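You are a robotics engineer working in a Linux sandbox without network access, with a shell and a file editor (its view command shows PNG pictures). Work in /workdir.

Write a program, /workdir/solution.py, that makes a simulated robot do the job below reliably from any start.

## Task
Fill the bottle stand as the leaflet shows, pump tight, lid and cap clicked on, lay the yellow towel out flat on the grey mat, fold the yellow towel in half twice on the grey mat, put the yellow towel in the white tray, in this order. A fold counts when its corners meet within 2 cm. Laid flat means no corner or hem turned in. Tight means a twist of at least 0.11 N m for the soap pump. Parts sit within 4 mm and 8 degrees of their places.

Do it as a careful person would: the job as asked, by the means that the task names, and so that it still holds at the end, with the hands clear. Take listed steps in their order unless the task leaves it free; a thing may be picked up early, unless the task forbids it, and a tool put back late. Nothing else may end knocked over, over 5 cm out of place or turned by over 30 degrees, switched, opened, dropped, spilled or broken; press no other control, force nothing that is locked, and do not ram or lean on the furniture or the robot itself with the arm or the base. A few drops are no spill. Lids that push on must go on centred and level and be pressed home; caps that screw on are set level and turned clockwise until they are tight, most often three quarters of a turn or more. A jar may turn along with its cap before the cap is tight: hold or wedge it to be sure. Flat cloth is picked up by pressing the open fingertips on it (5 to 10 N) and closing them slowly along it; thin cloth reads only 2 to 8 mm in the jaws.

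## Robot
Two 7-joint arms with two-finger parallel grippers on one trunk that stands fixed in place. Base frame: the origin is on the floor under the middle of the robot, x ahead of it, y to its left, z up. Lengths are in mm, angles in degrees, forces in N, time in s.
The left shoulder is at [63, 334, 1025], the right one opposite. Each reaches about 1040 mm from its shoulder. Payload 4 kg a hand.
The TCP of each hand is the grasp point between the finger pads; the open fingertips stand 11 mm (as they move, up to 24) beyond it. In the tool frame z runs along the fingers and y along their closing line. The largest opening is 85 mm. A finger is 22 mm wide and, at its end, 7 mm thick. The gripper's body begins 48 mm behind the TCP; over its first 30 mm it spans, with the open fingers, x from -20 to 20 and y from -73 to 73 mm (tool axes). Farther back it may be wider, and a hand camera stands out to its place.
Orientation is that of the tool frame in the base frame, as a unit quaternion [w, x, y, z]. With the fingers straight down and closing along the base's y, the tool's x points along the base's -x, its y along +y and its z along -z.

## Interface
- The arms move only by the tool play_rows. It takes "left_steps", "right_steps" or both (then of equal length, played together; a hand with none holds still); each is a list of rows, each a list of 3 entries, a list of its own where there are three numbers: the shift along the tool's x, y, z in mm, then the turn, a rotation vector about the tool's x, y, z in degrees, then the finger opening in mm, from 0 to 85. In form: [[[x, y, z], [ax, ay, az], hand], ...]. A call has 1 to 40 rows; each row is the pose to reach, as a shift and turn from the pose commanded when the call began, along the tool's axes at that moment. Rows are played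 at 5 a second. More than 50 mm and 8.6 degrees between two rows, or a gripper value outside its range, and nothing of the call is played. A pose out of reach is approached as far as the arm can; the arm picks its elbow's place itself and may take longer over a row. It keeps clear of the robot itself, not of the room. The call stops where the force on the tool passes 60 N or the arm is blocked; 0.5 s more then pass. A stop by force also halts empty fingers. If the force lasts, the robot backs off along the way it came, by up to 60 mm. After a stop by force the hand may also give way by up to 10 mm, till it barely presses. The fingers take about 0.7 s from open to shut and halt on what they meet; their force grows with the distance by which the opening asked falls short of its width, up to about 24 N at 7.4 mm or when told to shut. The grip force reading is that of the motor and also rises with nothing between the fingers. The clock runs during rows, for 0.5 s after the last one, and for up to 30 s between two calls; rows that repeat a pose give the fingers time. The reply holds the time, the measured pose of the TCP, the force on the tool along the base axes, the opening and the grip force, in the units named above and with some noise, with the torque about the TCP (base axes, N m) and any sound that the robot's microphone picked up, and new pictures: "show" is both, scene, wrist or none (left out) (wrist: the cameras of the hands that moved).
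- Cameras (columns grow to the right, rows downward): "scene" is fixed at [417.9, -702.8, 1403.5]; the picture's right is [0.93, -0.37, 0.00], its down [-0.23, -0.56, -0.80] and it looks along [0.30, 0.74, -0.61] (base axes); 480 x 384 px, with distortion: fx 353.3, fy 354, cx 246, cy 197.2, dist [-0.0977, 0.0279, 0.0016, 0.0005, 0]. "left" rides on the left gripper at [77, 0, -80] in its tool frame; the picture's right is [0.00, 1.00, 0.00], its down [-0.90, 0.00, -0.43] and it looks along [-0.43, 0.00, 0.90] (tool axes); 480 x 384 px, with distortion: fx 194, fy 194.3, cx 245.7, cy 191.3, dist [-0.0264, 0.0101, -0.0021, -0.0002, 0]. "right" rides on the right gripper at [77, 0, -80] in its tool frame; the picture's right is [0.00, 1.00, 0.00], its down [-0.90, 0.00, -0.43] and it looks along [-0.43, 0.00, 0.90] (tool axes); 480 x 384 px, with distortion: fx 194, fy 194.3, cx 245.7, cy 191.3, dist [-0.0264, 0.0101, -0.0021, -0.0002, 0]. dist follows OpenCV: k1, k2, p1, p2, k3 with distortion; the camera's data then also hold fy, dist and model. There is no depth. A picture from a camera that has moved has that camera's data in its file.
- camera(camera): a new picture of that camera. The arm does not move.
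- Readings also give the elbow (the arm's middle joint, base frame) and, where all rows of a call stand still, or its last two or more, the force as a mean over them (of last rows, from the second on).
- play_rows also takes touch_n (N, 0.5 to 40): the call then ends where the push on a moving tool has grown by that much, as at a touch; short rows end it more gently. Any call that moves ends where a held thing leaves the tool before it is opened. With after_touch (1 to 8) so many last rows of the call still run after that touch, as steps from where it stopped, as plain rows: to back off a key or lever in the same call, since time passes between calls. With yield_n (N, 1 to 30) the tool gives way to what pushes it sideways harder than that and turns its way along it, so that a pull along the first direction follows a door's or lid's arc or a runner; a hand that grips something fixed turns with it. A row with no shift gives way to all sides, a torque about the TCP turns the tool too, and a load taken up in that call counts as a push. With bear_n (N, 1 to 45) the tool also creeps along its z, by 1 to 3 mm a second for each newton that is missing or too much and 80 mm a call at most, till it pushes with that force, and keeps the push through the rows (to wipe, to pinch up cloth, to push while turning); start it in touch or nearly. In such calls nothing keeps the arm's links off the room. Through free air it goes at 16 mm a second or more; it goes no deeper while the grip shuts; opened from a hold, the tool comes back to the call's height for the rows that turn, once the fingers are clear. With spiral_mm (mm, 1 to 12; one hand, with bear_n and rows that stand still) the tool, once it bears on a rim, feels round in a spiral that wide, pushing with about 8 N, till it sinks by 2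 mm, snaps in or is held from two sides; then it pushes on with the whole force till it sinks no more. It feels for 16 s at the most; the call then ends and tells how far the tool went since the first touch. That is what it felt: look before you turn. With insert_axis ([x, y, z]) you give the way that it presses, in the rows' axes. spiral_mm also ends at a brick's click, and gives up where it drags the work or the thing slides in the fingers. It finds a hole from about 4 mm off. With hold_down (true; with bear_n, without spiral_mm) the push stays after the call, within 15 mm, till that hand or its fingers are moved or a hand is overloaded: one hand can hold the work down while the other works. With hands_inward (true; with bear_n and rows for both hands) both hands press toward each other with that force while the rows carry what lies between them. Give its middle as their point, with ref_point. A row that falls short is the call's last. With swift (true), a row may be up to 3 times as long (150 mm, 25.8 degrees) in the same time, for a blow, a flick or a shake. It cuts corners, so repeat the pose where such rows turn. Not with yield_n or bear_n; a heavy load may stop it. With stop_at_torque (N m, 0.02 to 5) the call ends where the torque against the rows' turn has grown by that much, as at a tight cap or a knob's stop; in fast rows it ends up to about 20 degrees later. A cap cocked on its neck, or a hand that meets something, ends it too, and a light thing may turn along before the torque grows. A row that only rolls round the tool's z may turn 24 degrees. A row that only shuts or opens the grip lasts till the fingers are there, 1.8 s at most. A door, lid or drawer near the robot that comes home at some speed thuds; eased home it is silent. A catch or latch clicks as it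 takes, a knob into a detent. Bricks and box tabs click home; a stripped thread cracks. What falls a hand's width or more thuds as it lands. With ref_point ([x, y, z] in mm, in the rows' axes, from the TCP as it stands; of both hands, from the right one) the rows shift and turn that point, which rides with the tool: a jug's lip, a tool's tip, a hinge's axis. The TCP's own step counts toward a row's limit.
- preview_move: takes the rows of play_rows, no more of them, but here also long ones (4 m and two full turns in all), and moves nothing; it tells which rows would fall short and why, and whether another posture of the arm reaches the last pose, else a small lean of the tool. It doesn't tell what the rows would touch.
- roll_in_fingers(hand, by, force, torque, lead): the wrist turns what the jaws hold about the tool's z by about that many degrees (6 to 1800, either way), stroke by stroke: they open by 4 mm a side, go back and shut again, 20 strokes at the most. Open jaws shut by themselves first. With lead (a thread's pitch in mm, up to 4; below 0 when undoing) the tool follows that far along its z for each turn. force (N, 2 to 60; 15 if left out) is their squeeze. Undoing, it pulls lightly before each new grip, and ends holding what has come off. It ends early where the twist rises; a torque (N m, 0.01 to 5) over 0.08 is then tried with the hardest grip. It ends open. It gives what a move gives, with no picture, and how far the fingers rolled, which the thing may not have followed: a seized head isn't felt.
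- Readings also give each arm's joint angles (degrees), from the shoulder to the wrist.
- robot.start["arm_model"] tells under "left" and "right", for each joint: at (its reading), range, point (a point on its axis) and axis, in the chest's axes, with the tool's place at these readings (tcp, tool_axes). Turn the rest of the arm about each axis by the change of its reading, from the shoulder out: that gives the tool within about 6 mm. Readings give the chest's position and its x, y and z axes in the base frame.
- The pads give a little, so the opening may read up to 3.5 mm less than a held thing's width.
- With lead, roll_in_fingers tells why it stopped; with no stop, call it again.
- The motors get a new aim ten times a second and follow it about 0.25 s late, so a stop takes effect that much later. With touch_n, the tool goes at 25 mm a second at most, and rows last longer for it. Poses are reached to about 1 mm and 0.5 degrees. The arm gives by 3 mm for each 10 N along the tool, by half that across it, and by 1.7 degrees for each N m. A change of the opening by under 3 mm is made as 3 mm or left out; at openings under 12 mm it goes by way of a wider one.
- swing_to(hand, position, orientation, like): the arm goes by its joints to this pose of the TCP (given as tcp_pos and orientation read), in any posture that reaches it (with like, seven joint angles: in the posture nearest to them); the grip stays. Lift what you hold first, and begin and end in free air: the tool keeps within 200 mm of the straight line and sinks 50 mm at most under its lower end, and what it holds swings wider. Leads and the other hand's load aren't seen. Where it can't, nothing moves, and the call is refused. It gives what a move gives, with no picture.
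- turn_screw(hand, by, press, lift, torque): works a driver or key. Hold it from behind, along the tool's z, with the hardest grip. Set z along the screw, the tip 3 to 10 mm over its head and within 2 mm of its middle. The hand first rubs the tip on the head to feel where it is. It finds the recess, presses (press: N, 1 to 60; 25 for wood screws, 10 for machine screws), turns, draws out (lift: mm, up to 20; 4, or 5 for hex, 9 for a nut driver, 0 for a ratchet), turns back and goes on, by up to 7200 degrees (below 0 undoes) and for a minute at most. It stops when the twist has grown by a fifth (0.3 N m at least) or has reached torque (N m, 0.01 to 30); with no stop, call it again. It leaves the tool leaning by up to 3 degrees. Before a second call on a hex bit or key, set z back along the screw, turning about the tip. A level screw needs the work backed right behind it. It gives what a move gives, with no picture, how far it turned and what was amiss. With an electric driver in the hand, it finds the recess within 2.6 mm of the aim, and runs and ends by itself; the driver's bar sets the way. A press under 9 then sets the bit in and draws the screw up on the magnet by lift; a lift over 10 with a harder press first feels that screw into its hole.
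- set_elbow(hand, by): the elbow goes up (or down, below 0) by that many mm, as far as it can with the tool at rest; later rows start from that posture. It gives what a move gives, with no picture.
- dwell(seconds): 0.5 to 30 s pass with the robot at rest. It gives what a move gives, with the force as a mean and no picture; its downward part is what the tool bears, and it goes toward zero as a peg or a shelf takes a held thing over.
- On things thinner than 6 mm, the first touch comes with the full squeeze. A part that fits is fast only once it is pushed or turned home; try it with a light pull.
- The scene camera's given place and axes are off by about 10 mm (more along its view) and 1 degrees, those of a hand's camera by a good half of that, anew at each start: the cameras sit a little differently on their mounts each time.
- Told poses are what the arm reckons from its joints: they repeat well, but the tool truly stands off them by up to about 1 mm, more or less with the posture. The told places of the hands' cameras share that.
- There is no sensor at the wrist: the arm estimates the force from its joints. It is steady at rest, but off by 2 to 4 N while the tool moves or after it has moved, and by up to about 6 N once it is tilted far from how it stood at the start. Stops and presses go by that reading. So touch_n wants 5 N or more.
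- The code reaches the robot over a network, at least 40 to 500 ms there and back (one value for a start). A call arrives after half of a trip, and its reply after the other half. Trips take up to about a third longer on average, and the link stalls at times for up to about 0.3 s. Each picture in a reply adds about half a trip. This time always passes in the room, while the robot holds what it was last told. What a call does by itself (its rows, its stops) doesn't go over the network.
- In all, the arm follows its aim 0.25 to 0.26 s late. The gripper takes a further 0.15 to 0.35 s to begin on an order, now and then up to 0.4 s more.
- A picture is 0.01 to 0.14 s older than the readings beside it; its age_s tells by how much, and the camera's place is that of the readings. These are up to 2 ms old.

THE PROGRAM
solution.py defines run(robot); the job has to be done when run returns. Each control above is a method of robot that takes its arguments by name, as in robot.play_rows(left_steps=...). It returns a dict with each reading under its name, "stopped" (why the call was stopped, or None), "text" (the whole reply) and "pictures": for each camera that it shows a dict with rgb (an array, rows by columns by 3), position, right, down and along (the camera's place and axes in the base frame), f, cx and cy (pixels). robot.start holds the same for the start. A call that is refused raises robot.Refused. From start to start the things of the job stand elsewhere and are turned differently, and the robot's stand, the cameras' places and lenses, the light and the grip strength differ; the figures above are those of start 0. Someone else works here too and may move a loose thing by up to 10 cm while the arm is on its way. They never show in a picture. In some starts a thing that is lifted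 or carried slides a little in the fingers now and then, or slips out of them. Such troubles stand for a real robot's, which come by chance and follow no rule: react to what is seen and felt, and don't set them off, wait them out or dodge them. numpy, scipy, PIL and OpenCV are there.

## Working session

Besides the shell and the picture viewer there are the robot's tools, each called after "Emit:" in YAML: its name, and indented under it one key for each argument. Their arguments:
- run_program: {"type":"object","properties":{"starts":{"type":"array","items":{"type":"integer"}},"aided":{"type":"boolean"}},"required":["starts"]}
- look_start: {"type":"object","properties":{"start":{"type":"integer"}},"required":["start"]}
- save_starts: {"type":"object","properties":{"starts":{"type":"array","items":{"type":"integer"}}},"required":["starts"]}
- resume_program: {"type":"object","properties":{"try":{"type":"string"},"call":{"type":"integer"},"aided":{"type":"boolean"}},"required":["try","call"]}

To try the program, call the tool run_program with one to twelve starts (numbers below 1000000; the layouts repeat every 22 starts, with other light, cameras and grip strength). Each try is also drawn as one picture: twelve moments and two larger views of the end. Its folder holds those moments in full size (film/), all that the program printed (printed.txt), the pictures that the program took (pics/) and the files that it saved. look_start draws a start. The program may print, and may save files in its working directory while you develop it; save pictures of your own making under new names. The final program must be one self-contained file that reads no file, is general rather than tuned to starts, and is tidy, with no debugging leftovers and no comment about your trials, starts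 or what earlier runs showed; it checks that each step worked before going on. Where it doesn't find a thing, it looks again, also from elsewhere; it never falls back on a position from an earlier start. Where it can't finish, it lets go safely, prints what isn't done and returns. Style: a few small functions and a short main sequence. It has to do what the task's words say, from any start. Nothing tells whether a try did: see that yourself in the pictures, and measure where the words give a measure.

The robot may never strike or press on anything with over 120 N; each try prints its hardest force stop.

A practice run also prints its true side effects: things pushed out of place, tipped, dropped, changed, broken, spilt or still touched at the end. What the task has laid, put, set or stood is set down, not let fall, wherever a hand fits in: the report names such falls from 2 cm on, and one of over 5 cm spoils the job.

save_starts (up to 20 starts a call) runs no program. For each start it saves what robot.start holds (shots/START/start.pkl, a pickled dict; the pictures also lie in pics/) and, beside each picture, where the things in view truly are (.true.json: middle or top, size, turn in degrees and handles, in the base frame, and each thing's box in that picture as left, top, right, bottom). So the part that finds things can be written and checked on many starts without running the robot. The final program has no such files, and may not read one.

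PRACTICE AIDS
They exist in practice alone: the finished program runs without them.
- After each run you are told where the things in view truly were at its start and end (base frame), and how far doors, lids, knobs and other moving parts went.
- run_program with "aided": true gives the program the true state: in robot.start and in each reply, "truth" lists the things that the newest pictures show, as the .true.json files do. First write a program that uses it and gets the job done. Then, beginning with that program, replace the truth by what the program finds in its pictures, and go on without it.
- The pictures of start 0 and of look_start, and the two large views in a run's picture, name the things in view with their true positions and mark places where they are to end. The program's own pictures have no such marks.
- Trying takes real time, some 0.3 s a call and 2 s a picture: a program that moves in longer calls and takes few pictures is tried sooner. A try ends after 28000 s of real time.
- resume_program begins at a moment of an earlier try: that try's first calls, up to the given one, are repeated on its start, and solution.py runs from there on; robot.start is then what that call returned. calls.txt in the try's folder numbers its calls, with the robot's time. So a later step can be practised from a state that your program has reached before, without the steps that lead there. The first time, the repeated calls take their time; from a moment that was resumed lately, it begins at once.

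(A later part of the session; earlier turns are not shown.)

```bash
cd /workdir; cat dev/m_motion.py; cat dev/xt.py dev/x11.py; cat dev/devlog.py
```

```text
# ---------------------------------------------------------------- arms

UPPER_ARM, FOREARM, WRIST = 420.8, 314.4, 309.5


def tip_length(opening):
    """How far the fingertips stand beyond the TCP."""
    return np.sqrt(57.15 ** 2 - (opening / 2 - 5.5) ** 2) - 32.6


@lru_cache(None)
def finger_shape(opening):
    """Points on the outside of one finger and of its knuckle, in tool axes."""
    y, tip, shut = opening / 2, tip_length(opening), 1 - opening / 85
    finger = chain([(11, y, tip - 40), (11, y, tip), (11, y + 7, tip), (11, y + 13, tip - 40)], 5)
    knuckle = chain([(19, 0, -48), (19, 12, -48), (19, y + 2, tip - 44), (11, y + 13, tip - 37), (14, y + 33, tip - 48),
                     (14, 73 - 8 * shut, 24 * shut - 87), (20, 38, -95)], 4)
    return [np.concatenate([part * (x, 1, 1) for x in (-1, 0, 1)]) for part in (finger, knuckle)]


@lru_cache(None)
def hand_shape(opening):
    """Points on the outside of the gripper and its camera, in tool axes."""
    parts = [part * (1, side, 1) for part in finger_shape(opening) for side in (-1, 1)]
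    for spans in (((-55, -30), (-18, 18), (-115, -78)), ((60, 97), (-20, 20), (-115, -80)), ((35, 80), (-45, 45), (-160, -130))):
        parts.append(block(*(np.linspace(*span, 4) for span in spans)))
    return np.concatenate([*parts, drum((38, -78), (42, -120), (46, -170), (46, -220), step=30)])


@lru_cache(None)
def finger_solids(opening):
    return [Solid(part * (1, side, 1)) for part in finger_shape(opening) for side in (-1, 1)]


def hand_points(p, R, opening):
    return p + hand_shape(round(opening)) @ R.T


def insist(stop):
    """Makes trouble of a move that stopped."""
    if stop:
        raise (OutOfReach if stop == "out of reach" else Trouble)(f"a move stopped: {stop}")


class Hand:
    """One arm: where its tool is, what it reads and what it can reach."""

    def __init__(self, rig, name):
        self.rig, self.name = rig, name
        start = rig.reply
        model = start["arm_model"][name]
        self.shoulder = start["chest position"] + np.array(model["point"][1]) @ start["chest axes"]
        self.base_sign = np.sign(model["axis"][0][2])
        self.roll_sign = np.sign(np.dot(model["axis"][6], model["tool_axes"][2]))
        self.opening = min(85.0, self.read("width"))
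        self.p, self.R = self.pose()
        picture = start["pictures"][name]
        self.camera = (picture["position"] - self.p) @ self.R
        self.camera_axes = self.R.T @ np.array([picture[axis] for axis in ("right", "down", "along")]).T
        self.mount, self.gain = np.zeros(6), np.ones(3)
        outward = 15 * np.sign(self.shoulder[1])
        self.rest = self.shoulder + 400 * toward(outward) + 10 * UP, aim(outward, 10)

    def read(self, what):
        return np.array(self.rig.reply[f"{self.name}_{what}"], float)[()]

    def pose(self):
        return self.read("tcp_pos"), Rotation.from_quat(np.roll(self.read("orientation"), -1)).as_matrix()

    def bearing(self, point):
        return heading(point - self.shoulder)

    def posture(self, p, R):
        """Stretch, wrist bend, roll of the last joint, roll of forearm plus tool, and the elbow at its highest."""
        wrist = p - WRIST * R[:, 2]
        stretch = norm(wrist - self.shoulder)
        line = (wrist - self.shoulder) / stretch
        along = min(UPPER_ARM, (stretch ** 2 + UPPER_ARM ** 2 - FOREARM ** 2) / (2 * stretch))
        side = unit([-line[1], line[0], 0])
        elbow = self.shoulder + along * line + np.sqrt(UPPER_ARM ** 2 - along ** 2) * unit(UP - line[2] * line)
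        fore = unit(wrist - elbow)
        hinge = cross(fore, R[:, 2])
        hinge = hinge * np.sign(hinge @ side) + 0.15 * side
        carried = swing_between(fore, R[:, 2]) @ side
        last, whole = (np.degrees(np.arctan2(-v @ R[:, 0], -v @ R[:, 1])) for v in (hinge, carried))
        return stretch, angle_between(fore, R[:, 2]), last, whole, elbow

    def ease(self, p, R, least_bend=0.0):
        """Room to the nearest limit of the arm: 1 is comfortable, under 0 out of reach."""
        stretch, bend, last, whole, _ = self.posture(p, R)
        return min((731 - stretch) / 40, (stretch - 300) / 40, (114 - bend) / 15, 1 + (bend - least_bend) / 20,
                   (170 - max(abs(last), abs(whole))) / 30, 1.0)

    def twisted(self):
        joints = self.read("joint angles")
        return joints[5] < 5 or abs(joints[4]) > 110

    def within_reach(self, p, R):
        """The axes, leant away from the shoulder as far as a stretched arm needs."""
        for tilt in range(0, 60, 2):
            leant = lean(self.bearing(p), tilt) @ R
            if norm(p - WRIST * leant[:, 2] - self.shoulder) < 724:
                break
        return leant

    def spine(self, p, R):
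        """Points along the middle of the arm."""
        return chain([self.shoulder, self.posture(p, R)[4], p - WRIST * R[:, 2], p - 150 * R[:, 2]], 8)

    def line(self, start, end):
        """The straight way between two poses, rolling the way round that the last joint allows, and its turn."""
        (p0, R0), (p1, R1) = start[:2], end[:2]
        tip = turn_of(swing_between(R0[:, 2], R1[:, 2]))
        roll = turn_of((turn(tip) @ R0).T @ R1)[2]

        def at(share):
            return p0 + (p1 - p0) * share, turn(tip * share) @ R0 @ turn(roll * share * UP)

        if abs(roll) + norm(tip) > 20:
            rolls = [self.posture(*at(share))[3] for share in np.linspace(0, 1, 9)]
            roll -= 360 * np.round(np.unwrap(rolls, period=360)[-1] / 360)
        return at, np.hypot(roll, norm(tip))


class Rig:
    """The robot, with its newest readings and moves in the base frame."""

    def __init__(self, robot):
        self.robot, self.reply = robot, robot.start
        self.hands = self.left, self.right = Hand(self, "left"), Hand(self, "right")

    def other(self, hand):
        return self.right if hand is self.left else self.left

    def nearest(self, point):
        return min(self.hands, key=lambda hand: norm(hand.shoulder - point))

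    def call(self, hand, control, **arguments):
        """Uses a control that moves one arm by itself."""
        self.reply = getattr(self.robot, control)(hand=hand.name, **arguments)
        hand.p, hand.R = hand.pose()

    def play(self, tracks, **options):
        """Plays {hand: [(place, axes, opening), ...]}; tells why it stopped, or None."""
        for first in range(0, len(next(iter(tracks.values()))), 40):
            rows = {h.name + "_steps": [[((p - h.p) @ h.R).tolist(), turn_of(h.R.T @ R).tolist(), float(g)]
                                        for p, R, g in track[first:first + 40]] for h, track in tracks.items()}
            self.reply = self.robot.play_rows(**rows, **options)
            stop = self.reply["stopped"] or ("out of reach" if "short by" in self.reply["text"] else None)
            for hand, track in tracks.items():
                hand.p, hand.R, hand.opening = *hand.pose(), track[first:first + 40][-1][2]
            if stop:
                return stop
        return None

    def tracks(self, ways, step, swing):
        """Rows through {hand: [(place, axes, opening), ...]}; None keeps a value."""
        tracks = {hand: [(hand.p, hand.R, hand.opening)] for hand in ways}
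        for goals in zip(*ways.values()):
            legs, count = {}, 1
            for hand, goal in zip(ways, goals):
                last = tracks[hand][-1]
                goal = [old if new is None else new for new, old in zip(goal, last)]
                at, turned = hand.line(last, goal)
                legs[hand] = at, goal[2]
                count = max(count, int(np.ceil(max(norm(goal[0] - last[0]) / step, turned / swing))))
            for hand, (at, opening) in legs.items():
                tracks[hand] += [(*at(k / count), opening) for k in range(1, count + 1)]
        return {hand: track[1:] for hand, track in tracks.items()}

    def follow(self, ways, step=40.0, swing=7.0, **options):
        """Moves through way points; any stop is trouble."""
        insist(self.play(self.tracks(ways, step, swing), **options))

    def go(self, hand, p=None, R=None, opening=None, **options):
        self.follow({hand: [(p, R, opening)]}, **options)

    def travel(self, goals, height):
        """Takes {hand: (place, axes, opening)} there through free air at a safe height, and lets the arms settle."""
        ways = {}
        for hand, (p, R, opening) in goals.items():
            rise, over = at_height(hand.p, max(hand.p[2], height)), at_height(p, max(p[2], height))
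            ways[hand] = [(rise, hand.R, None), (over, R, opening), (p, R, None), (p, R, None)]
        tracks = {hand: [(p, hand.within_reach(p, R), g) for p, R, g in track[:-2]] + track[-2:]
                  for hand, track in self.tracks(ways, 75.0, 15.0).items()}
        insist(self.play(tracks, swift=True))

    def fly(self, hand, p, R, opening, height):
        """Takes an empty hand to a pose through free air; by its joints where the straight way would twist the arm."""
        at = hand.line((at_height(hand.p, max(hand.p[2], height)), hand.R), (at_height(p, max(p[2], height)), R))[0]
        if not hand.twisted() and all(hand.ease(q, hand.within_reach(q, axes), 30) > 0 for q, axes in map(at, np.linspace(0.1, 0.9, 9))):
            with suppress(OutOfReach):
                return self.travel({hand: (p, R, opening)}, height)
        rise, over = (at_height(q, max(q[2], height + 60)) for q in (hand.p, p))
        with suppress(OutOfReach):
            self.go(hand, rise, hand.within_reach(rise, hand.R), opening)
        self.swing(hand, over, hand.within_reach(over, R))
        self.travel({hand: (p, R, opening)}, p[2])

    def feel(self, hand, p, force=6.0):
        """Goes toward a place till the tool touches something; tells how far short it stopped."""
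        stop = self.play(self.tracks({hand: [(p, None, None)]}, 5.0, 7.0), touch_n=force)
        if stop and "as much as was asked" not in stop:
            insist(stop)
        return norm(hand.p - p)

    def press(self, hand, force, rows=4, **options):
        """Bears straight down; tells the reply's text."""
        self.play({hand: [(hand.p, hand.R, hand.opening)] * rows}, bear_n=force, insert_axis=(-UP @ hand.R).tolist(), **options)
        return self.reply["text"]

    def swing(self, hand, p, R):
        """Goes to a pose by the joints, ending with the elbow up."""
        _, bend, last, _, elbow = hand.posture(p, R)
        upper, wrist = elbow - hand.shoulder, p - WRIST * R[:, 2]
        like = [hand.base_sign * heading(upper), angle_between(upper, UP), 0, angle_between(upper, wrist - elbow),
                0, bend, hand.roll_sign * last]
        self.call(hand, "swing_to", position=np.asarray(p, float).tolist(), like=np.array(like).tolist(),
                  orientation=np.roll(Rotation.from_matrix(R).as_quat(), 1).tolist())

def run(robot):
    robot = Spy(robot); rig = robot.rig = Rig(robot)
    try: job(robot, rig)
    except TimeoutError: log('TIME')
    except Exception: log(traceback.format_exc())

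def begin(robot, rig):
    for h in rig.hands: rig.swing(h, *h.rest)
    mat, views = find_mat(rig), []
    for hand in reversed(rig.hands):
        if norm(hand.shoulder - mat.p) < 900:
            views += calibrate(hand, mat); rig.fly(hand, *hand.rest, 85, mat.p[2] + 190)
            log('MAT', mat.p, heading(mat.R[:, 0]), hand.mount.round(2).tolist(), hand.gain.round(2).tolist())
    return mat, Bench(rig, mat, views)

def bottles(robot, rig, B):
    B.survey()
    for part in (B.jar, B.gargle, B.soap, B.pump): B.bring(part)
    try: B.tighten()
    except Trouble as e: log('TROUBLE', e); B.let_go()
    for part in (B.lid, B.cap):
        B.bring(part); B.click(part)
    B.inspect(part)

def tc(robot): return np.array(robot.T['yellow towel']['own_corners'])

def towel_trials(robot, rig, W, choose, until):
    def note(cloth):
        c = tc(robot); log('SEEN', robot.n, robot.T['yellow towel']['lies_open'], f'{cloth.area / 292 / 312:.2f}', c[:, :2].astype(int).tolist(),
                           [(round(float(k.score), 2), int(norm(c[:, :2] - k.p[:2]).min())) for k in cloth.corners[:5]])
        if rig.reply['time_s'] > until + (0 if K.get('phase') == 'flat' else 120): raise TimeoutError
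    W.note = note
    rnd = np.random.RandomState(START); trial = 0
    while rig.reply['time_s'] < until:
        trial += 1
        pick = choose(rnd, trial); K.update(pick); log('TRIAL', trial, rig.reply['time_s'], pick)
        try:
            K['phase'] = 'flat'; quad = W.flatten(); c0 = tc(robot); K['phase'] = 'fold'
            half = W.fold_once(quad)
            cloth = W.see(8); seen = cloth.bounds(half); c1 = tc(robot)
            t = level(half[0] + half[1] - half[2] - half[3]); u = level(half[1] - half[0]); F = frame(half[:2].mean(0), heading(t)); s = np.sign(F.R[:, 1] @ u)
            L = lambda p: (F.local(p) * (1, s, 1))[..., :2].round()
            l0 = L(c0); fix = sorted(np.argsort(l0[:, 0])[2:], key=lambda k: l0[k, 1]); mov = sorted(np.argsort(l0[:, 0])[:2], key=lambda k: l0[k, 1])
            log('F1', json.dumps(dict(n=robot.n, K=pick, err=(L(c1[mov]) - L(c1[fix])).tolist(), moved=(L(c1[fix]) - l0[fix]).tolist(), seen=L(seen).tolist(), want=L(half).tolist(), true=L(c1[fix + mov]).tolist(), before=l0[fix + mov].tolist())))
            if norm(L(c1[mov]) - L(c1[fix])).max() > 45: continue
            for again in range(3):
                try: quarter = W.fold_twice(seen); break
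                except Trouble as e:
                    log('TROUBLE', e); seen = W.see(8).bounds(half); c1 = tc(robot); pick = {**pick, **VARIANTS[rnd.randint(len(VARIANTS))]}; K.update(pick); log('RETRY', pick['v'])
            else: continue
            cloth = W.see(14, 280); seen = cloth.bounds(quarter); c2 = tc(robot)
            t = level(quarter[0] + quarter[1] - quarter[2] - quarter[3]); u = level(quarter[0] - quarter[1]); F = frame(quarter[0], heading(t)); s = np.sign(F.R[:, 1] @ u)
            k = int(L(c1[fix[1]])[0] > L(c1[fix[0]])[0]); order = [fix[k], mov[k], mov[1 - k], fix[1 - k]]
            spread = lambda c: int(norm(c[:, None, :2] - c[None, :, :2]).max())
            log('F2', json.dumps(dict(n=robot.n, K=pick, spread=spread(c2), true=L(c2[order]).tolist(), z=(c2[order, 2] - 744).tolist(), before=L(c1[order]).tolist(), seen=L(seen).tolist(), want=L(quarter).tolist())))
            if spread(c2) > 50: continue
            tray = W.find_tray() if K.get('tray') else W.spot
            W.put_away(seen, tray)
            W.see(14, 280); c3 = tc(robot)
            log('F3', json.dumps(dict(n=robot.n, K=pick, spread=[spread(c2), spread(c3)], centre=(np.array(robot.T['yellow towel']['centre']) - tray.p)[:2].round().tolist(), open=robot.T['yellow towel']['lies_open'], top=robot.T['yellow towel']['top_z'],
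                rel=(c3[order] - c3.mean(0)).round().tolist())))
        except Trouble as e:
            log('TROUBLE', e)
            if 'flat' in str(e) or 'seen' in str(e) or 'corner' in str(e): break

VARIANTS = [dict(v=1, d2=34, sweep2=1, lean2=0), dict(v=2, d2=50, sweep2=1, lean2=0), dict(v=3, d2=34, sweep2=0, lean2=0), dict(v=4, d2=34, sweep2=1, lean2=7)]
NAMES = 'twist always stretch lag d1 retreat open1 end1 v along2 lift'.split()
FIRST = {0: (0,0,0,0,34,1,24,10,1,70,'edge'), 2: (0,1,1,1,34,0,24,10,2,70,'corner'), 5: (1,0,1,0,34,1,40,10,3,70,'edge'), 8: (1,1,0,1,28,1,24,10,1,50,'edge'),
         11: (1,0,1,1,28,0,40,10,2,50,'edge'), 14: (0,0,0,1,40,1,24,10,3,50,'corner'), 16: (1,1,1,0,40,0,24,10,4,70,'edge'), 18: (0,0,1,1,34,1,24,16,1,70,'corner'),
         43: (1,1,0,0,28,1,24,16,2,70,'edge')}
def choose(r, trial):
    rows = list(FIRST.values())
    pick = dict(zip(NAMES, FIRST[START] if trial == 1 else [rows[r.randint(9)][k] for k in range(len(NAMES))]))
    return {**pick, **VARIANTS[pick['v'] - 1], 'tray': int(START in (0, 5, 18, 16) and trial == 1), 'always': pick['always'] * (trial == 1)}

def job(robot, rig):
    mat, B = begin(robot, rig)
    if START in (21, 12, 6): return bottles(robot, rig, B)
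    towel_trials(robot, rig, Laundry(rig, mat, [B.stand]), choose, 430)


# ---- development aids
import os, time, pickle, json, re, traceback
START = int(re.search(r'start(\d+)', os.getcwd()).group(1)) if re.search(r'start(\d+)', os.getcwd()) else -1
_LOG = open('log.txt', 'a') if START >= 0 else None
np.set_printoptions(precision=1, suppress=True, linewidth=200)
def log(*a):
    print(*[round(float(x), 2) if isinstance(x, (float, np.floating)) else x for x in a], file=_LOG, flush=True)
class Spy:
    def __init__(s, robot):
        s._r = robot; s.start = robot.start; s.Refused = robot.Refused; s.n = 0; s.t0 = time.time(); s.last = robot.start; s.truth = robot.start.get('truth'); s.T = {}; s.rig = None
        s.note(s.truth)
    def note(s, truth):
        for t in truth or []: s.T.setdefault(t['name'], {}).update(t)
    def __getattr__(s, name):
        def call(**kw):
            try:
                r = getattr(s._r, name)(**kw)
            except s.Refused as e:
                log('REFUSED', name, e); raise
            s.n += 1
            if 'time_s' in r: s.last = r
            if r.get('truth') is not None: s.truth = r['truth']; s.note(s.truth)
            hs = [h for h in ('left', 'right') if h + '_steps' in kw or kw.get('hand') == h]
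            o = {k: (v if not isinstance(v, list) else np.round(v, 2).tolist()) for k, v in kw.items() if not k.endswith('_steps')}
            msg = f"#{s.n} t={r.get('time_s')} rt={time.time()-s.t0:.0f} {name} {o}"
            if 'time_s' in r:
                for h in hs:
                    msg += f" | {h[0]} n={len(kw.get(h+'_steps',[]))} p={r[h+'_tcp_pos']} w={r[h+'_width']} gf={r[h+'_grip_force']} F={r[h+'_ft_force']} Tz={r[h+'_torque'][2]} q={np.round(r[h+'_joint angles']).astype(int).tolist()}"
            extra = [l for l in r['text'].split('\n') if not re.match(r'(left_|right_|chest|time_s|taken|left joints allow|right joints allow)', l)]
            log(msg, *(['>>', *extra] if extra else []))
            for cam, pic in r['pictures'].items():
                os.makedirs('v', exist_ok=True)
                h = getattr(s.rig, cam, None)
                pickle.dump({'cam': cam, 'pic': pic, 'state': {k: v for k, v in s.last.items() if k not in ('pictures', 'arm_model', 'truth')}, 'truth': r.get('truth'),
                             'mount': h and h.mount, 'gain': h and h.gain}, open(f'v/{s.n:03d}_{cam}.pkl', 'wb'))
            return r
        return call
    def thing(s, name, key='centre'):
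        return next((t for t in s.truth if t['name'] == name and key in t), None)
def report(robot, bench, tag, things=None):
    for t in things or bench.things:
        k = robot.T.get(t.name)
        if k is None or t.p is None: log('TRUTH', tag, t.name, 'missing', t.p, k); continue
        q = t.local(t.points()); c = t.place((q.min(0) + q.max(0)) / 2)
        log('TRUTH', tag, t.name, 'err', c - k['centre'], 'yaw', wrap(heading(t.R[:, 0]) - k['yaw'] - 90), 'true', k['centre'], k['yaw'], k['tilt'])
```

```bash
cd /workdir; grep -n "PLAN vented" runs/020_start21/log.txt | head -2; awk '/PLAN vented/{c++} c==1' runs/020_start21/log.txt | cut -c1-330 | head -16; grep -E "TRUTH inspect (soap pump|vented)" runs/020_start{21,12,6}/log.txt | cut -c1-170; cat runs/020_start21/printed.txt | head -20; ls runs/020_start21
```

```text
483:PLAN vented lid 0.78 direct 0.78 now 0.80 seat 0.78 True 0 pick [-54.3  82.2  17.4] [ -9.6  14.5 -98.5] put [89.  42.2 17.4] [ 15.7   7.4 -98.5]
511:PLAN vented lid 0.78 direct 0.78 now 0.80 seat 0.78 True 0 pick [98.2  6.9 17.4] [ 17.3   1.2 -98.5] put [56.3 80.8 17.4] [  9.9  14.2 -98.5]
PLAN vented lid 0.78 direct 0.78 now 0.80 seat 0.78 True 0 pick [-54.3  82.2  17.4] [ -9.6  14.5 -98.5] put [89.  42.2 17.4] [ 15.7   7.4 -98.5]
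#333 t=735.9 rt=1435 play_rows {'swift': True} | r n=7 p=[697.9, -240.1, 798.6] w=85.0 gf=0.1 F=[0.8, -0.9, 2.1] Tz=0.14 q=[-7, 67, -34, 47, 22, 76, 108]
#334 t=None rt=1437 camera {'camera': 'right'}
UNMOVED vented lid 0.28 [-0.1  1.1  0. ]
#335 t=737.8 rt=1439 play_rows {} | r n=4 p=[697.6, -241.1, 799.9] w=69.0 gf=0.1 F=[0.4, -0.7, 0.5] Tz=0.08 q=[-7, 67, -34, 47, 22, 76, 108]
#336 t=738.6 rt=1440 play_rows {} | r n=1 p=[697.7, -240.6, 798.6] w=69.0 gf=0.1 F=[1.4, -1.0, 0.5] Tz=0.12 q=[-7, 67, -34, 47, 22, 76, 108]
#337 t=740.1 rt=1442 play_rows {'touch_n': 8.0} | r n=8 p=[698.1, -239.1, 793.9] w=69.0 gf=0.0 F=[-1.3, -0.7, 1.7] Tz=-0.02 q=[-7, 67, -34, 47, 22, 75, 108] >> stopped in row 4 (right hand): the force on the tool changed by as much as was asked; the commanded pose now lies on the row's line, as far along as the tool got
TROUBLE the fingers met something at the vented lid
#338 t=741.4 rt=1444 play_rows {} | r n=1 p=[698.1, -239.1, 793.9] w=85.0 gf=0.0 F=[-1.1, -0.4, 1.1] Tz=-0.01 q=[-7, 67, -34, 47, 22, 75, 108]
#339 t=743.7 rt=1447 play_rows {} | r n=8 p=[701.1, -244.8, 925.2] w=85.0 gf=0.0 F=[2.0, -1.1, 1.6] Tz=-0.1 q=[-5, 61, -34, 34, 20, 92, 110]
#340 t=746.8 rt=1451 play_rows {'swift': True} | r n=11 p=[573.8, -270.3, 1013.0] w=85.0 gf=0.1 F=[1.2, 1.0, 2.2] Tz=-0.09 q=[45, 28, 60, 91, -31, 63, 28]
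#341 t=None rt=1453 camera {'camera': 'right'}
#342 t=749.9 rt=1456 play_rows {'swift': True} | r n=8 p=[621.2, -432.1, 920.5] w=85.0 gf=0.1 F=[0.3, -0.9, 1.9] Tz=-0.02 q=[-35, 44, -10, 78, -35, 66, 111]
#343 t=None rt=1457 camera {'camera': 'right'}
#344 t=754.4 rt=1463 play_rows {'swift': True} | r n=12 p=[583.1, -102.6, 919.9] w=85.0 gf=0.1 F=[1.2, 0.7, 3.1] Tz=-0.25 q=[77, 83, 107, 80, -58, 81, -45]
#345 t=None rt=1464 camera {'camera': 'right'}
runs/020_start21/log.txt:TRUTH inspect soap pump err [1.3 0.4 2.7] yaw 89.91 true [739.0, -181.0, 752.0] 41.0 90
runs/020_start21/log.txt:TRUTH inspect soap pump err [1.7 0.7 4.4] yaw 89.81 true [598.0, -506.0, 756.0] 41.0 90
runs/020_start21/log.txt:TRUTH inspect soap pump err [0.5 0.2 3.8] yaw -89.5 true [543.0, -508.0, 756.0] 38.0 90
runs/020_start21/log.txt:TRUTH inspect soap pump err [ 1.   1.1 -0.8] yaw 1.95 true [811.0, -278.0, 824.0] 39.0 0
runs/020_start21/log.txt:TRUTH inspect soap pump err [ 0.6 -0.  -1.1] yaw 4.37 true [817.0, -274.0, 818.0] 62.0 0
runs/020_start21/log.txt:TRUTH inspect soap pump err [ 0.5  0.1 -1.2] yaw -1.15 true [817.0, -274.0, 818.0] 63.0 0
runs/020_start21/log.txt:TRUTH inspect soap pump err [ 0.8  0.7 -1.2] yaw 2.41 true [817.0, -274.0, 818.0] 62.0 0
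runs/020_start21/log.txt:TRUTH inspect vented lid err [58.2 62.7 -0.5] yaw 156.47 true [635.0, -296.0, 749.0] -168.0 0
runs/020_start21/log.txt:TRUTH inspect vented lid err [58.5 62.9 -0.5] yaw -172.96 true [635.0, -296.0, 749.0] -168.0 0
runs/020_start21/log.txt:TRUTH inspect vented lid err [58.4 62.5 -0.5] yaw -171.11 true [635.0, -296.0, 749.0] -168.0 0
runs/020_start21/log.txt:TRUTH inspect vented lid err [58.7 62.5 -0.5] yaw -17.92 true [635.0, -296.0, 749.0] -168.0 0
runs/020_start21/log.txt:TRUTH inspect vented lid err [58.6 62.4 -0.5] yaw 9.89 true [635.0, -296.0, 749.0] -168.0 0
runs/020_start21/log.txt:TRUTH inspect vented lid err [58.4 62.2 -0.5] yaw 11.16 true [635.0, -296.0, 749.0] -168.0 0
runs/020_start21/log.txt:TRUTH inspect vented lid err [58.9 62.4 -0.5] yaw 165.57 true [635.0, -296.0, 749.0] -168.0 0
runs/020_start21/log.txt:TRUTH inspect vented lid err [58.5 62.4 -0.5] yaw -22.24 true [635.0, -296.0, 749.0] -168.0 0
runs/020_start21/log.txt:TRUTH inspect vented lid err [58.8 62.6 -0.5] yaw -16.53 true [635.0, -296.0, 749.0] -168.0 0
runs/020_start12/log.txt:TRUTH inspect soap pump err [-0.6 -0.8  2.8] yaw -118.96 true [656.0, 474.0, 764.0] 114.0 100
runs/020_start12/log.txt:TRUTH inspect soap pump err [-1.9  1.7  5.6] yaw -127.99 true [650.0, 128.0, 768.0] 115.0 100
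runs/020_start12/log.txt:TRUTH inspect soap pump err [ 1.3 -1.9  0.3] yaw -5.5 true [766.0, 484.0, 831.0] 146.0 6
runs/020_start12/log.txt:TRUTH inspect soap pump err [ 0.8 -0.7 -0.5] yaw 1.33 true [768.0, 473.0, 824.0] 65.0 0
runs/020_start12/log.txt:TRUTH inspect soap pump err [-0.3 -1.3 -0.4] yaw -1.77 true [774.0, 474.0, 818.0] 88.0 0
runs/020_start12/log.txt:TRUTH inspect soap pump err [-0.2 -2.  -0.7] yaw 0.15 true [774.0, 474.0, 818.0] 88.0 0
runs/020_start12/log.txt:TRUTH inspect vented lid err [ 0.4 -2.2 -0.5] yaw 1.21 true [541.0, 412.0, 749.0] -80.0 0
runs/020_start12/log.txt:TRUTH inspect vented lid err [ 0.5 -1.5 -0.5] yaw -0.89 true [791.0, 411.0, 802.0] -66.0 0
runs/020_start6/log.txt:TRUTH inspect soap pump err [ 0.2 -1.5  0.1] yaw 8.3 true [582.0, 332.0, 811.0] -96.0 0
runs/020_start6/log.txt:TRUTH inspect soap pump err [0.8 0.9 0.1] yaw 2.87 true [765.0, 470.0, 824.0] 36.0 0
runs/020_start6/log.txt:TRUTH inspect vented lid err [ 0.3  0.  -0.5] yaw -0.49 true [554.0, 425.0, 749.0] 46.0 0
runs/020_start6/log.txt:TRUTH inspect vented lid err [-0.1 -0.4 -0.5] yaw 1.53 true [768.0, 409.0, 802.0] -86.0 0
Trying again: a move stopped: stopped in row 7 (right hand): the held thing left the tool; the commanded pose is now the measured one.
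Trying again: the fingers met something at the vented lid.
Trying again: the fingers met something at the vented lid.
Trying again: the fingers met something at the vented lid.
Trying again: the fingers met something at the vented lid.
Trying again: the fingers met something at the vented lid.
Trying again: the fingers met something at the vented lid.
Trying again: the vented lid has moved.
Trying again: the fingers met something at the vented lid.
Trying again: the fingers met something at the vented lid.
calls.txt
film
film.png
log.txt
pics
printed.txt
solution.py
v
```

```bash
cd /workdir; grep -nE "SEARCH|CONFIRM (vented|pump holder)" runs/020_start21/log.txt | cut -c1-170 | head -30; grep -E "SEARCH (vented|pump holder)" runs/020_start{12,6}/log.txt | cut -c1-170; ls runs/020_start21/v | head -30; cat dev/m_things.py
```

```text
30:SEARCH soap bottle 0.81 [ 704.3 -113.9  739.5] [35.9 93.3  0. ] [ -0.  -0. 100.]
31:SEARCH freshener jar 0.80 [ 627.6 -169.8  739.5] [100.   3.   0.] [ -0.  -0. 100.]
32:SEARCH gargle bottle 0.79 [ 906.6 -184.5  739.5] [69.4 72.   0. ] [ -0.  -0. 100.]
33:SEARCH dosing cap 0.86 [ 577.2 -244.   739.5] [100.  -1.  -0.] [  0.   0. 100.]
34:SEARCH vented lid 0.82 [ 635.7 -295.4  739.5] [97.9 20.5 -0. ] [  0.  -0. 100.]
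35:SEARCH soap pump 0.68 [ 744.7 -198.9  754.7] [-73.6 -64.2  21.5] [ 65.7 -75.4  -0.3]
36:SEARCH pump holder 0.77 [ 694.6 -233.3  739.5] [100.   -1.5   0. ] [ -0.  -0. 100.]
239:CONFIRM vented lid 0.76 [ 0.1 -0.3  0. ] [-0.   0.   0.5]
241:SEARCH soap pump 0.81 [ 561.2 -514.8  760.2] [77.3 58.5 24.7] [ 60.8 -79.4  -2.2]
242:CONFIRM pump holder 0.64 [ 0.1 -0.4  0. ] [ 0.  -0.  -0.2]
443:CONFIRM vented lid 0.75 [-0.1  0.1  0. ] [-0.   0.   0.3]
463:SEARCH dosing cap 0.60 [ 882.5 -462.1  813.6] [ 96.4   0.5 -26.5] [26.5  0.5 96.4]
464:CONFIRM vented lid 0.00 [0. 0. 0.] [0. 0. 0.]
465:SEARCH vented lid 0.47 [ 695.1 -235.8  739.5] [100.    0.3   0. ] [ -0.   0. 100.]
481:CONFIRM vented lid 0.44 [-1.8  2.5 -0. ] [-0.   0.   0.3]
501:SEARCH dosing cap 0.90 [ 577.3 -243.8  739.5] [100.    0.9  -0. ] [  0.  -0. 100.]
502:CONFIRM vented lid 0.53 [-0.   0.8 -0. ] [-0.   0.   0.4]
509:CONFIRM vented lid 0.43 [ 0.3 -0.5 -0. ] [-0.   0.   0.2]
529:CONFIRM vented lid 0.53 [-0.4  0.4 -0. ] [-0.   0.   0.1]
536:CONFIRM vented lid 0.39 [ 0.3 -0.8 -0. ] [ 0.   0.  -0.2]
556:CONFIRM vented lid 0.49 [-0.   0.7  0. ] [-0.   0.  -0.3]
563:CONFIRM vented lid 0.38 [ 0.2 -0.7 -0. ] [ 0.   0.  -0.5]
583:CONFIRM vented lid 0.53 [-0.4  0.8 -0. ] [-0.   0.   0.1]
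590:CONFIRM vented lid 0.38 [ 0.3 -0.9 -0. ] [-0.   0.  -0.3]
610:CONFIRM vented lid 0.48 [-0.1  1.  -0. ] [-0.   0.  -0.4]
617:CONFIRM vented lid 0.39 [-0.  -1.2 -0. ] [-0.   0.  -0.3]
637:CONFIRM vented lid 0.52 [-0.2  1.4 -0. ] [-0.   0.   0.3]
644:CONFIRM vented lid 0.41 [ 0.7 -1.3 -0. ] [-0.   0.   0.1]
661:CONFIRM vented lid 0.52 [-0.7  0.9 -0. ] [-0.   0.  -1.1]
668:CONFIRM vented lid 0.38 [ 0.4 -0.8 -0. ] [ 0.   0.  -0.7]
runs/020_start12/log.txt:SEARCH vented lid 0.78 [541.3 410.2 739.5] [100.   -0.4  -0. ] [  0.   0. 100.]
runs/020_start12/log.txt:SEARCH pump holder 0.73 [655.7 444.  739.5] [98.3 18.3  0. ] [ -0.  -0. 100.]
runs/020_start6/log.txt:SEARCH vented lid 0.80 [554.1 424.7 739.5] [100.   -0.1  -0. ] [  0.   0. 100.]
004_right.pkl
006_right.pkl
008_right.pkl
010_right.pkl
012_right.pkl
018_right.pkl
020_right.pkl
022_right.pkl
024_right.pkl
026_right.pkl
028_right.pkl
030_right.pkl
032_right.pkl
034_right.pkl
036_right.pkl
038_right.pkl
040_right.pkl
046_right.pkl
053_right.pkl
055_right.pkl
057_right.pkl
059_right.pkl
061_right.pkl
063_right.pkl
065_right.pkl
067_right.pkl
069_right.pkl
071_right.pkl
077_right.pkl
084_right.pkl


# ---------------------------------------------------------------- finding things

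TABLE_GUESS, MAT_SIZE, MAT_THICKNESS = 740.0, 380.0, 4.0
HEADROOM = 155.0


class Thing(Body):
    """A body with a name. Grips are heights on its axis, each with the depth in the fingers and the width there."""

    def __init__(self, name, solids, grips=(), label=None, sides=None):
        super().__init__([Solid(*solid) for solid in solids])
        self.name, self.grips, self.label, self.sides = name, grips, label, sides

    def upright(self):
        return self.R[2, 2] > 0.99

    def rests(self, floor, tilt=0):
        """The ways in which it may rest on a floor at that tilt, as axes and height."""
        turns = range(0, 360, 10 if tilt > 45 else 30) if tilt else range(0, 360 // self.sides, 6) if self.sides else [0]
        rolls = [-105, 105] if tilt and self.sides == 1 else [0]
        ways = [turn(azimuth * UP) @ turn([0, tilt, 0]) @ turn(roll * UP) for azimuth, roll in product(turns, rolls)]
        return [(R, floor - self.moved(np.zeros(3), R).points()[:, 2].min()) for R in ways]


def correlate(image, kernel):
    """Slides a centred kernel, of which only a part may be filled, over a map."""
    middle = len(kernel) // 2
    rows, columns = (slice(min(middle, used.min()), max(middle, used.max()) + 1) for used in np.nonzero(kernel))
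    return cv2.filter2D(image.astype(np.float32), -1, kernel[rows, columns].astype(np.float32),
                        anchor=(middle - columns.start, middle - rows.start), borderType=cv2.BORDER_CONSTANT)


def spot(thing, views, grid, rests, others, count=4):
    """The likeliest poses of a thing, judged by its colours on a map at the heights of its solids."""
    pitch = norm(grid[1, 0] - grid[0, 0])
    reach = pitch * np.ceil((norm(thing.moved(np.zeros(3), rests[0][0]).points()[:, :2]).max() + 4 * pitch) / pitch)
    window = frame(np.zeros(3), heading(grid[1, 0] - grid[0, 0])).grid(reach, pitch)
    maps, scores = {}, []
    for R, z in rests:
        body, score = thing.moved(z * UP, R), 0.0
        for solid in thing.solids:
            height = round(body.place(solid.points.mean(0))[2] / 3) * 3
            if (height, solid.colour) not in maps:
                maps[height, solid.colour] = agreed(views, grid * (1, 1, 0) + height * UP, solid.colour)
            local = body.local(window + height * UP)
            gap = solid.gap(local)
            inside = gap < max(0.0, gap.min() + pitch / 2)
            around = (gap < 4 * pitch) & (np.min([other.gap(local) for other in thing.solids], 0) > 2 * pitch)
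            kernel = inside / inside.sum() - 0.7 * around / max(1, around.sum())
            score = score + correlate(maps[height, solid.colour], kernel) / len(thing.solids)
        scores.append(score)
    best, which, poses = np.max(scores, 0), np.argmax(scores, 0), []
    while len(poses) < count and best.max() > 0.15:
        cell = np.unravel_index(best.argmax(), best.shape)
        R, z = rests[which[cell]]
        middle = thing.moved(at_height(grid[cell], z), R).place(thing.solids[0].points.mean(0))
        if all(other.gap(middle) > 0 for other in others):
            poses.append((at_height(grid[cell], z), R))
        best[norm(grid - grid[cell]) < 20] = 0
    return poses


def find(thing, views, grid, rests, others, spread, reaches=(8, 3, 2)):
    """Puts a thing's model where the views show it best; tells how much of its outline they show."""
    best = 0.0, None, thing.R
    for thing.p, thing.R in spot(thing, views, grid, rests, others):
        seen = fit(thing, views, spread, others, reaches)[0]
        if seen > best[0]:
            best = seen, thing.p, thing.R
        if best[0] > 0.6:
            break
    _, thing.p, thing.R = best
    return best[0]


def face_away(body, period):
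    """Of the turns of a model that look alike, takes the one whose x points away from the robot."""
    body.R = turn((heading(body.p) + wrap(heading(body.R[:, 0]) - heading(body.p), period)) * UP)


def find_mat(rig):
    """The grey mat, roughly."""
    half = MAT_SIZE / 2
    mat = Thing("grey mat", [(block((-half, half), (-half, half), (-MAT_THICKNESS, 0)), GREY)], sides=4)
    views = [View(picture, getattr(rig, name, None)) for name, picture in rig.robot.start["pictures"].items()]
    for hand, side in product(rig.hands, (0, 50, -50)):
        grid = frame((600, 0, 0), 0).grid(1000, 8.0)
        if find(mat, views, grid, mat.rests(TABLE_GUESS), [], [20, 20, 0.01, 0.01, 0.01, 5], (14, 8)) > 0.1:
            face_away(mat, 90)
            return mat
        views.append(look(hand, at_height(hand.shoulder + 620 * toward(side), TABLE_GUESS), side, 150, 420, TABLE_GUESS + 250))
    raise Trouble("the grey mat is not to be seen")


def calibrate(hand, mat):
    """Finds how a hand's camera sits and tints, and where the mat lies, from the mat's edges and a touch on it."""
    rig, floor, bearing = hand.rig, mat.p[2] + HEADROOM, hand.bearing(mat.p)
    corner = min((mat.at(a, b) for a, b in product((-140, 140), repeat=2)), key=lambda p: norm(p - hand.shoulder))
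    views = [look(hand, target, bearing + azimuth, aside, above, floor) for target, azimuth, aside, above in (
        (mat.p, 0, 110, 380), (mat.p, 45, 140, 340), (mat.p, -45, 140, 340), (corner, -100, 20, 270), (corner, 100, 20, 270))]
    hand.gain = hand.gain * MAT_GREY / np.median([view.colours(mat.grid(120, 30)) for view in views], (0, 1, 2))
    mount = [6, 6, 6, 0.6, 0.6, 0.6]
    seen, hand.mount = fit(mat, views, [20, 20, 10, 0.01, 0.01, 3, *mount], reaches=(20, 8, 3, 2))
    if seen < 0.45:
        raise Trouble("the mat's edges are not to be seen")
    spot_on_mat = (corner + mat.p) / 2 + tip_length(0) * UP
    rig.fly(hand, spot_on_mat + 16 * UP, aim(hand.bearing(corner)), 0, floor)
    rig.feel(hand, spot_on_mat - 16 * UP)
    log('TOUCH', hand.pose()[0][2] - tip_length(0), hand.read('ft_force'), mat.p)
    mat.p = at_height(mat.p, hand.pose()[0][2] - tip_length(0))
    rig.go(hand, spot_on_mat + 40 * UP)
    hand.mount = fit(mat, views, [5, 5, 0.01, 0.01, 0.01, 1, *mount], reaches=(8, 3, 2))[1]
    return views
```

```bash
cd /workdir; cat dev/m_view.py; ls tools
```

```text
# ---------------------------------------------------------------- pictures

def colour(hues=(0, 360), chromas=(0, 9), greens=(0, 999)):
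    """A test for pixels, by hue and chroma of red and blue against green, and by the green itself."""
    def test(rgb):
        red, green, blue = np.moveaxis(rgb + 4.0, -1, 0)
        x, y = np.log(red / green), np.log(blue / green)
        chroma = np.hypot(x, y)
        return (((np.degrees(np.arctan2(y, x)) - hues[0]) % 360 <= hues[1] - hues[0])
                & (chroma >= chromas[0]) & (chroma < chromas[1]) & (green > greens[0]) & (green < greens[1]))
    return test


TEAL = colour((155, 205), (0.19, 0.6), (40, 999))
GREY = colour(chromas=(0, 0.2), greens=(0, 150))
PINK = colour((-15, 40), (0.2, 9), (45, 999))
GREEN = colour((205, 265), (0.2, 9), (45, 999))
BLUE = colour((115, 160), (0.22, 9), (30, 999))
WOOD = colour((285, 320), (0.3, 9), (45, 999))
WHITE = colour(chromas=(0, 0.17), greens=(115, 999))
PAPER = colour(chromas=(0, 0.2), greens=(88, 999))
STEEL = colour(chromas=(0, 0.2), greens=(60, 999))
DARK = colour(greens=(0, 64))
MAT_GREY = np.array([88.0, 90.0, 95.0])


class View:
    """A picture, with the place and lens of its camera and the fingers that stand in it."""

    def __init__(self, picture, hand=None):
        self.rgb = (picture["rgb"] * (hand.gain if hand else 1.0)).astype(np.float32)
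        self.told = np.array(picture["position"], float), np.array([picture[k] for k in ("right", "down", "along")], float).T
        self.focus = np.array([picture["f"], picture["fy"]])
        self.centre = np.array([picture["cx"], picture["cy"]])
        self.dist = np.array(picture["dist"], float)
        self.fingers = hand and Body(finger_solids(int(np.clip(hand.read("width"), 0, 85))), *hand.pose())
        self.mounted(hand.mount if hand else np.zeros(6))

    def mounted(self, mount):
        """Corrects the camera's place by a shift and a turn in its own axes."""
        position, axes = self.told
        self.position, self.axes = position + axes @ mount[:3], axes @ turn(mount[3:])
        return self

    def project(self, points):
        local = (points - self.position) @ self.axes
        x, y = np.moveaxis(np.clip(local[..., :2] / np.maximum(local[..., 2:], 1.0), -1.6, 1.6), -1, 0)
        k1, k2, p1, p2, k3 = self.dist
        r2 = x * x + y * y
        radial = 1 + r2 * (k1 + r2 * (k2 + r2 * k3))
        return self.centre + self.focus * np.stack([x * radial + 2 * p1 * x * y + p2 * (r2 + 2 * x * x),
                                                    y * radial + 2 * p2 * x * y + p1 * (r2 + 2 * y * y)], -1)

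    def inside(self, pixels):
        return ((pixels > 1) & (pixels < np.array(self.rgb.shape[1::-1]) - 2)).all(-1)

    def shows(self, points, others=()):
        """Which points lie in the picture, hidden neither by the fingers nor by other bodies."""
        shown = self.inside(self.project(points))
        for body in filter(None, [self.fingers, *others]):
            shown &= ~body.hides(self.position, points)
        return shown

    def read(self, pixels):
        return np.stack([ndimage.map_coordinates(self.rgb[..., c], [pixels[..., 1], pixels[..., 0]], order=1, mode="nearest")
                         for c in range(3)], -1)

    def colours(self, points):
        return self.read(self.project(points))

    @lru_cache(64)
    def mask(self, test):
        """The picture as 1 where it has a colour, 0 where it has not, and NaN on the fingers and at its border."""
        mask = test(self.rgb).astype(np.float32)
        for solid in self.fingers.solids if self.fingers else []:
            hull = cv2.convexHull(self.project(self.fingers.place(solid.points)).astype(np.int32))
            cv2.fillConvexPoly(mask, hull, float("nan"))
        return mask

    def votes(self, grid, test):
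        """The mask on a map of points."""
        coarse = self.project(grid[::4, ::4]).astype(np.float32)
        rows, columns = np.indices(grid.shape[:2], np.float32) / 4
        pixels = cv2.remap(coarse, columns, rows, cv2.INTER_LINEAR, borderMode=cv2.BORDER_REPLICATE)
        return cv2.remap(self.mask(test), pixels, None, cv2.INTER_NEAREST, borderValue=float("nan"))


def agreed(views, grid, test):
    """The share of the views that see a colour at each point of a map."""
    votes = np.array([view.votes(grid, test) for view in views])
    return (votes > 0).sum(0, np.float32) / np.maximum(np.isfinite(votes).sum(0, np.float32), min(2, len(views)))


def outline(body, solid, view, others):
    """Points of a solid, in its own axes, that the view should see on the body's outline, and their tangents."""
    pixels = view.project(body.place(solid.points))
    ring = cv2.convexHull(pixels.astype(np.float32), returnPoints=False)[:, 0]
    ring = np.r_[ring, ring[0]]
    run = np.r_[0, np.cumsum(norm(np.diff(pixels[ring], axis=0)))]
    ticks = np.linspace(0, run[-1], int(np.clip(run[-1] / 2.5, 8, 120)), endpoint=False) + 1
    points, ahead = (np.stack([np.interp(ticks + shift, run, c) for c in solid.points[ring].T], -1) for shift in (0, 0.3))
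    eye = body.local(view.position)
    keep = view.shows(body.place(points), others)
    for other in body.solids:
        if other is not solid:
            keep &= ~other.meets(eye, 2 * points - eye if other.colour is solid.colour else points, 0.7)
    return points[keep], unit(ahead - points)[keep]


def find_edges(view, points, tangents, reach, test):
    """Near each point of an outline, the pixel where the inner colour ends, the outward direction, and whether it does."""
    pixels = view.project(points)
    along = unit(view.project(points + 0.1 * tangents) - pixels)
    outward = np.stack([along[:, 1], -along[:, 0]], -1)
    offsets = np.arange(-reach - 2.5, reach + 2.75, 0.5)
    profile = sum(view.read(pixels[:, None] + offsets[:, None] * outward[:, None] + shift * along[:, None])
                  for shift in (-1, 0, 1)) / 3
    like = test(profile)
    steps = norm(profile[:, 6:-2] - profile[:, 2:-6])
    ends = like[:, 1:-7] & ~like[:, 8:]
    peaks = ends[:, 1:-1] & (steps[:, 1:-1] >= np.maximum(steps[:, :-2], steps[:, 2:]))
    best = (peaks * steps[:, 1:-1] / (1 + (offsets[5:-5] / reach) ** 2)).argmax(1)
    before, peak, after = (steps[np.arange(len(best)), best + k] for k in range(3))
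    offset = offsets[best + 5] + 0.25 * (after - before) / np.maximum(2 * peak - before - after, 1e-6)
    return pixels + offset[:, None] * outward, outward, peaks.any(1)


def fit(body, views, spread, others=(), reaches=(6, 3, 2)):
    """Moves a body till its outline lies on edges; tells how much of it does, and the error of the camera's mount.

    The spread tells how far it may be off: shift and turn in the base frame, then, if wanted, those of the mount.
    """
    spread, values = np.array(spread, float), np.zeros(len(spread))
    p, R = body.p, body.R

    def pose(values):
        body.p, body.R = p + values[:3], turn(values[3:6]) @ R
        for view in views if len(values) > 6 else []:
            view.mounted(values[6:])

    def gaps(values):
        pose(values)
        return np.concatenate([[]] + [((view.project(body.place(points[good])) - pixels[good]) * outward[good]).sum(1)
                                      for view, points, pixels, outward, good in edges])

    for reach in reaches:
        edges = []
        for view, solid in product(views, body.solids):
            points, tangents = outline(body, solid, view, others)
            if len(points):
                edges.append((view, points, *find_edges(view, body.place(points), tangents @ body.R.T, reach, solid.colour)))
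        values = least_squares(lambda v: np.r_[gaps(v), v / spread], values, loss="cauchy", f_scale=max(0.5, reach / 4),
                               x_scale=spread, max_nfev=8).x
    return (abs(gaps(values)) < 1).sum() / max(20, sum(len(points) for _, points, *_ in edges)), values[6:]


def photograph(hand):
    return View(hand.rig.robot.camera(camera=hand.name)["pictures"][hand.name], hand)


def sight(hand, target, eye, floor):
    """A pose above the floor that has the camera at the eye, or as near to it as the arm allows, and the target in view."""
    bearing, best = hand.bearing(eye), (75, None)
    for pull in range(0, 300, 30):
        place = eye + pull * toward(bearing) * np.sign(450 - norm((eye - hand.shoulder)[:2]))
        for azimuth, tilt in product(bearing + np.arange(-135, 136, 15), range(-10, 55, 6)):
            R = aim(azimuth, tilt)
            p = place - R @ hand.camera
            p[2] += max(0, floor - hand_points(p, R, 85)[:, 2].min())
            right, down, ahead = unit(target - p - R @ hand.camera) @ R @ hand.camera_axes
            cost = (pull / 5 + np.degrees(np.hypot(0.6 * np.arctan2(right, ahead), np.arctan2(down, ahead) + 0.35))
                    + 0.1 * abs(wrap(azimuth - heading(target - eye))) + 0.1 * (p[2] + R[2] @ hand.camera - eye[2]))
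            if cost < best[0] and down < 0.1 and hand.ease(p, R, 38) > 0.25:
                best = cost, (p, R)
        if best[0] < pull / 5 + 6:
            break
    if best[1] is None:
        raise Trouble("no pose to look from")
    return best[1]


def look(hand, target, azimuth, aside, above, floor):
    """A view of the target that looks toward the azimuth from that far aside and above."""
    p, R = sight(hand, target, target - aside * toward(azimuth) + above * UP, floor)
    hand.rig.fly(hand, p, R, 85, floor + 20)
    return photograph(hand)
build.sh
crops.py
l2.sh
lg.sh
mont.py
ortho.py
ov.py
plantest.py
sum.sh
tw.py
vm.py
```

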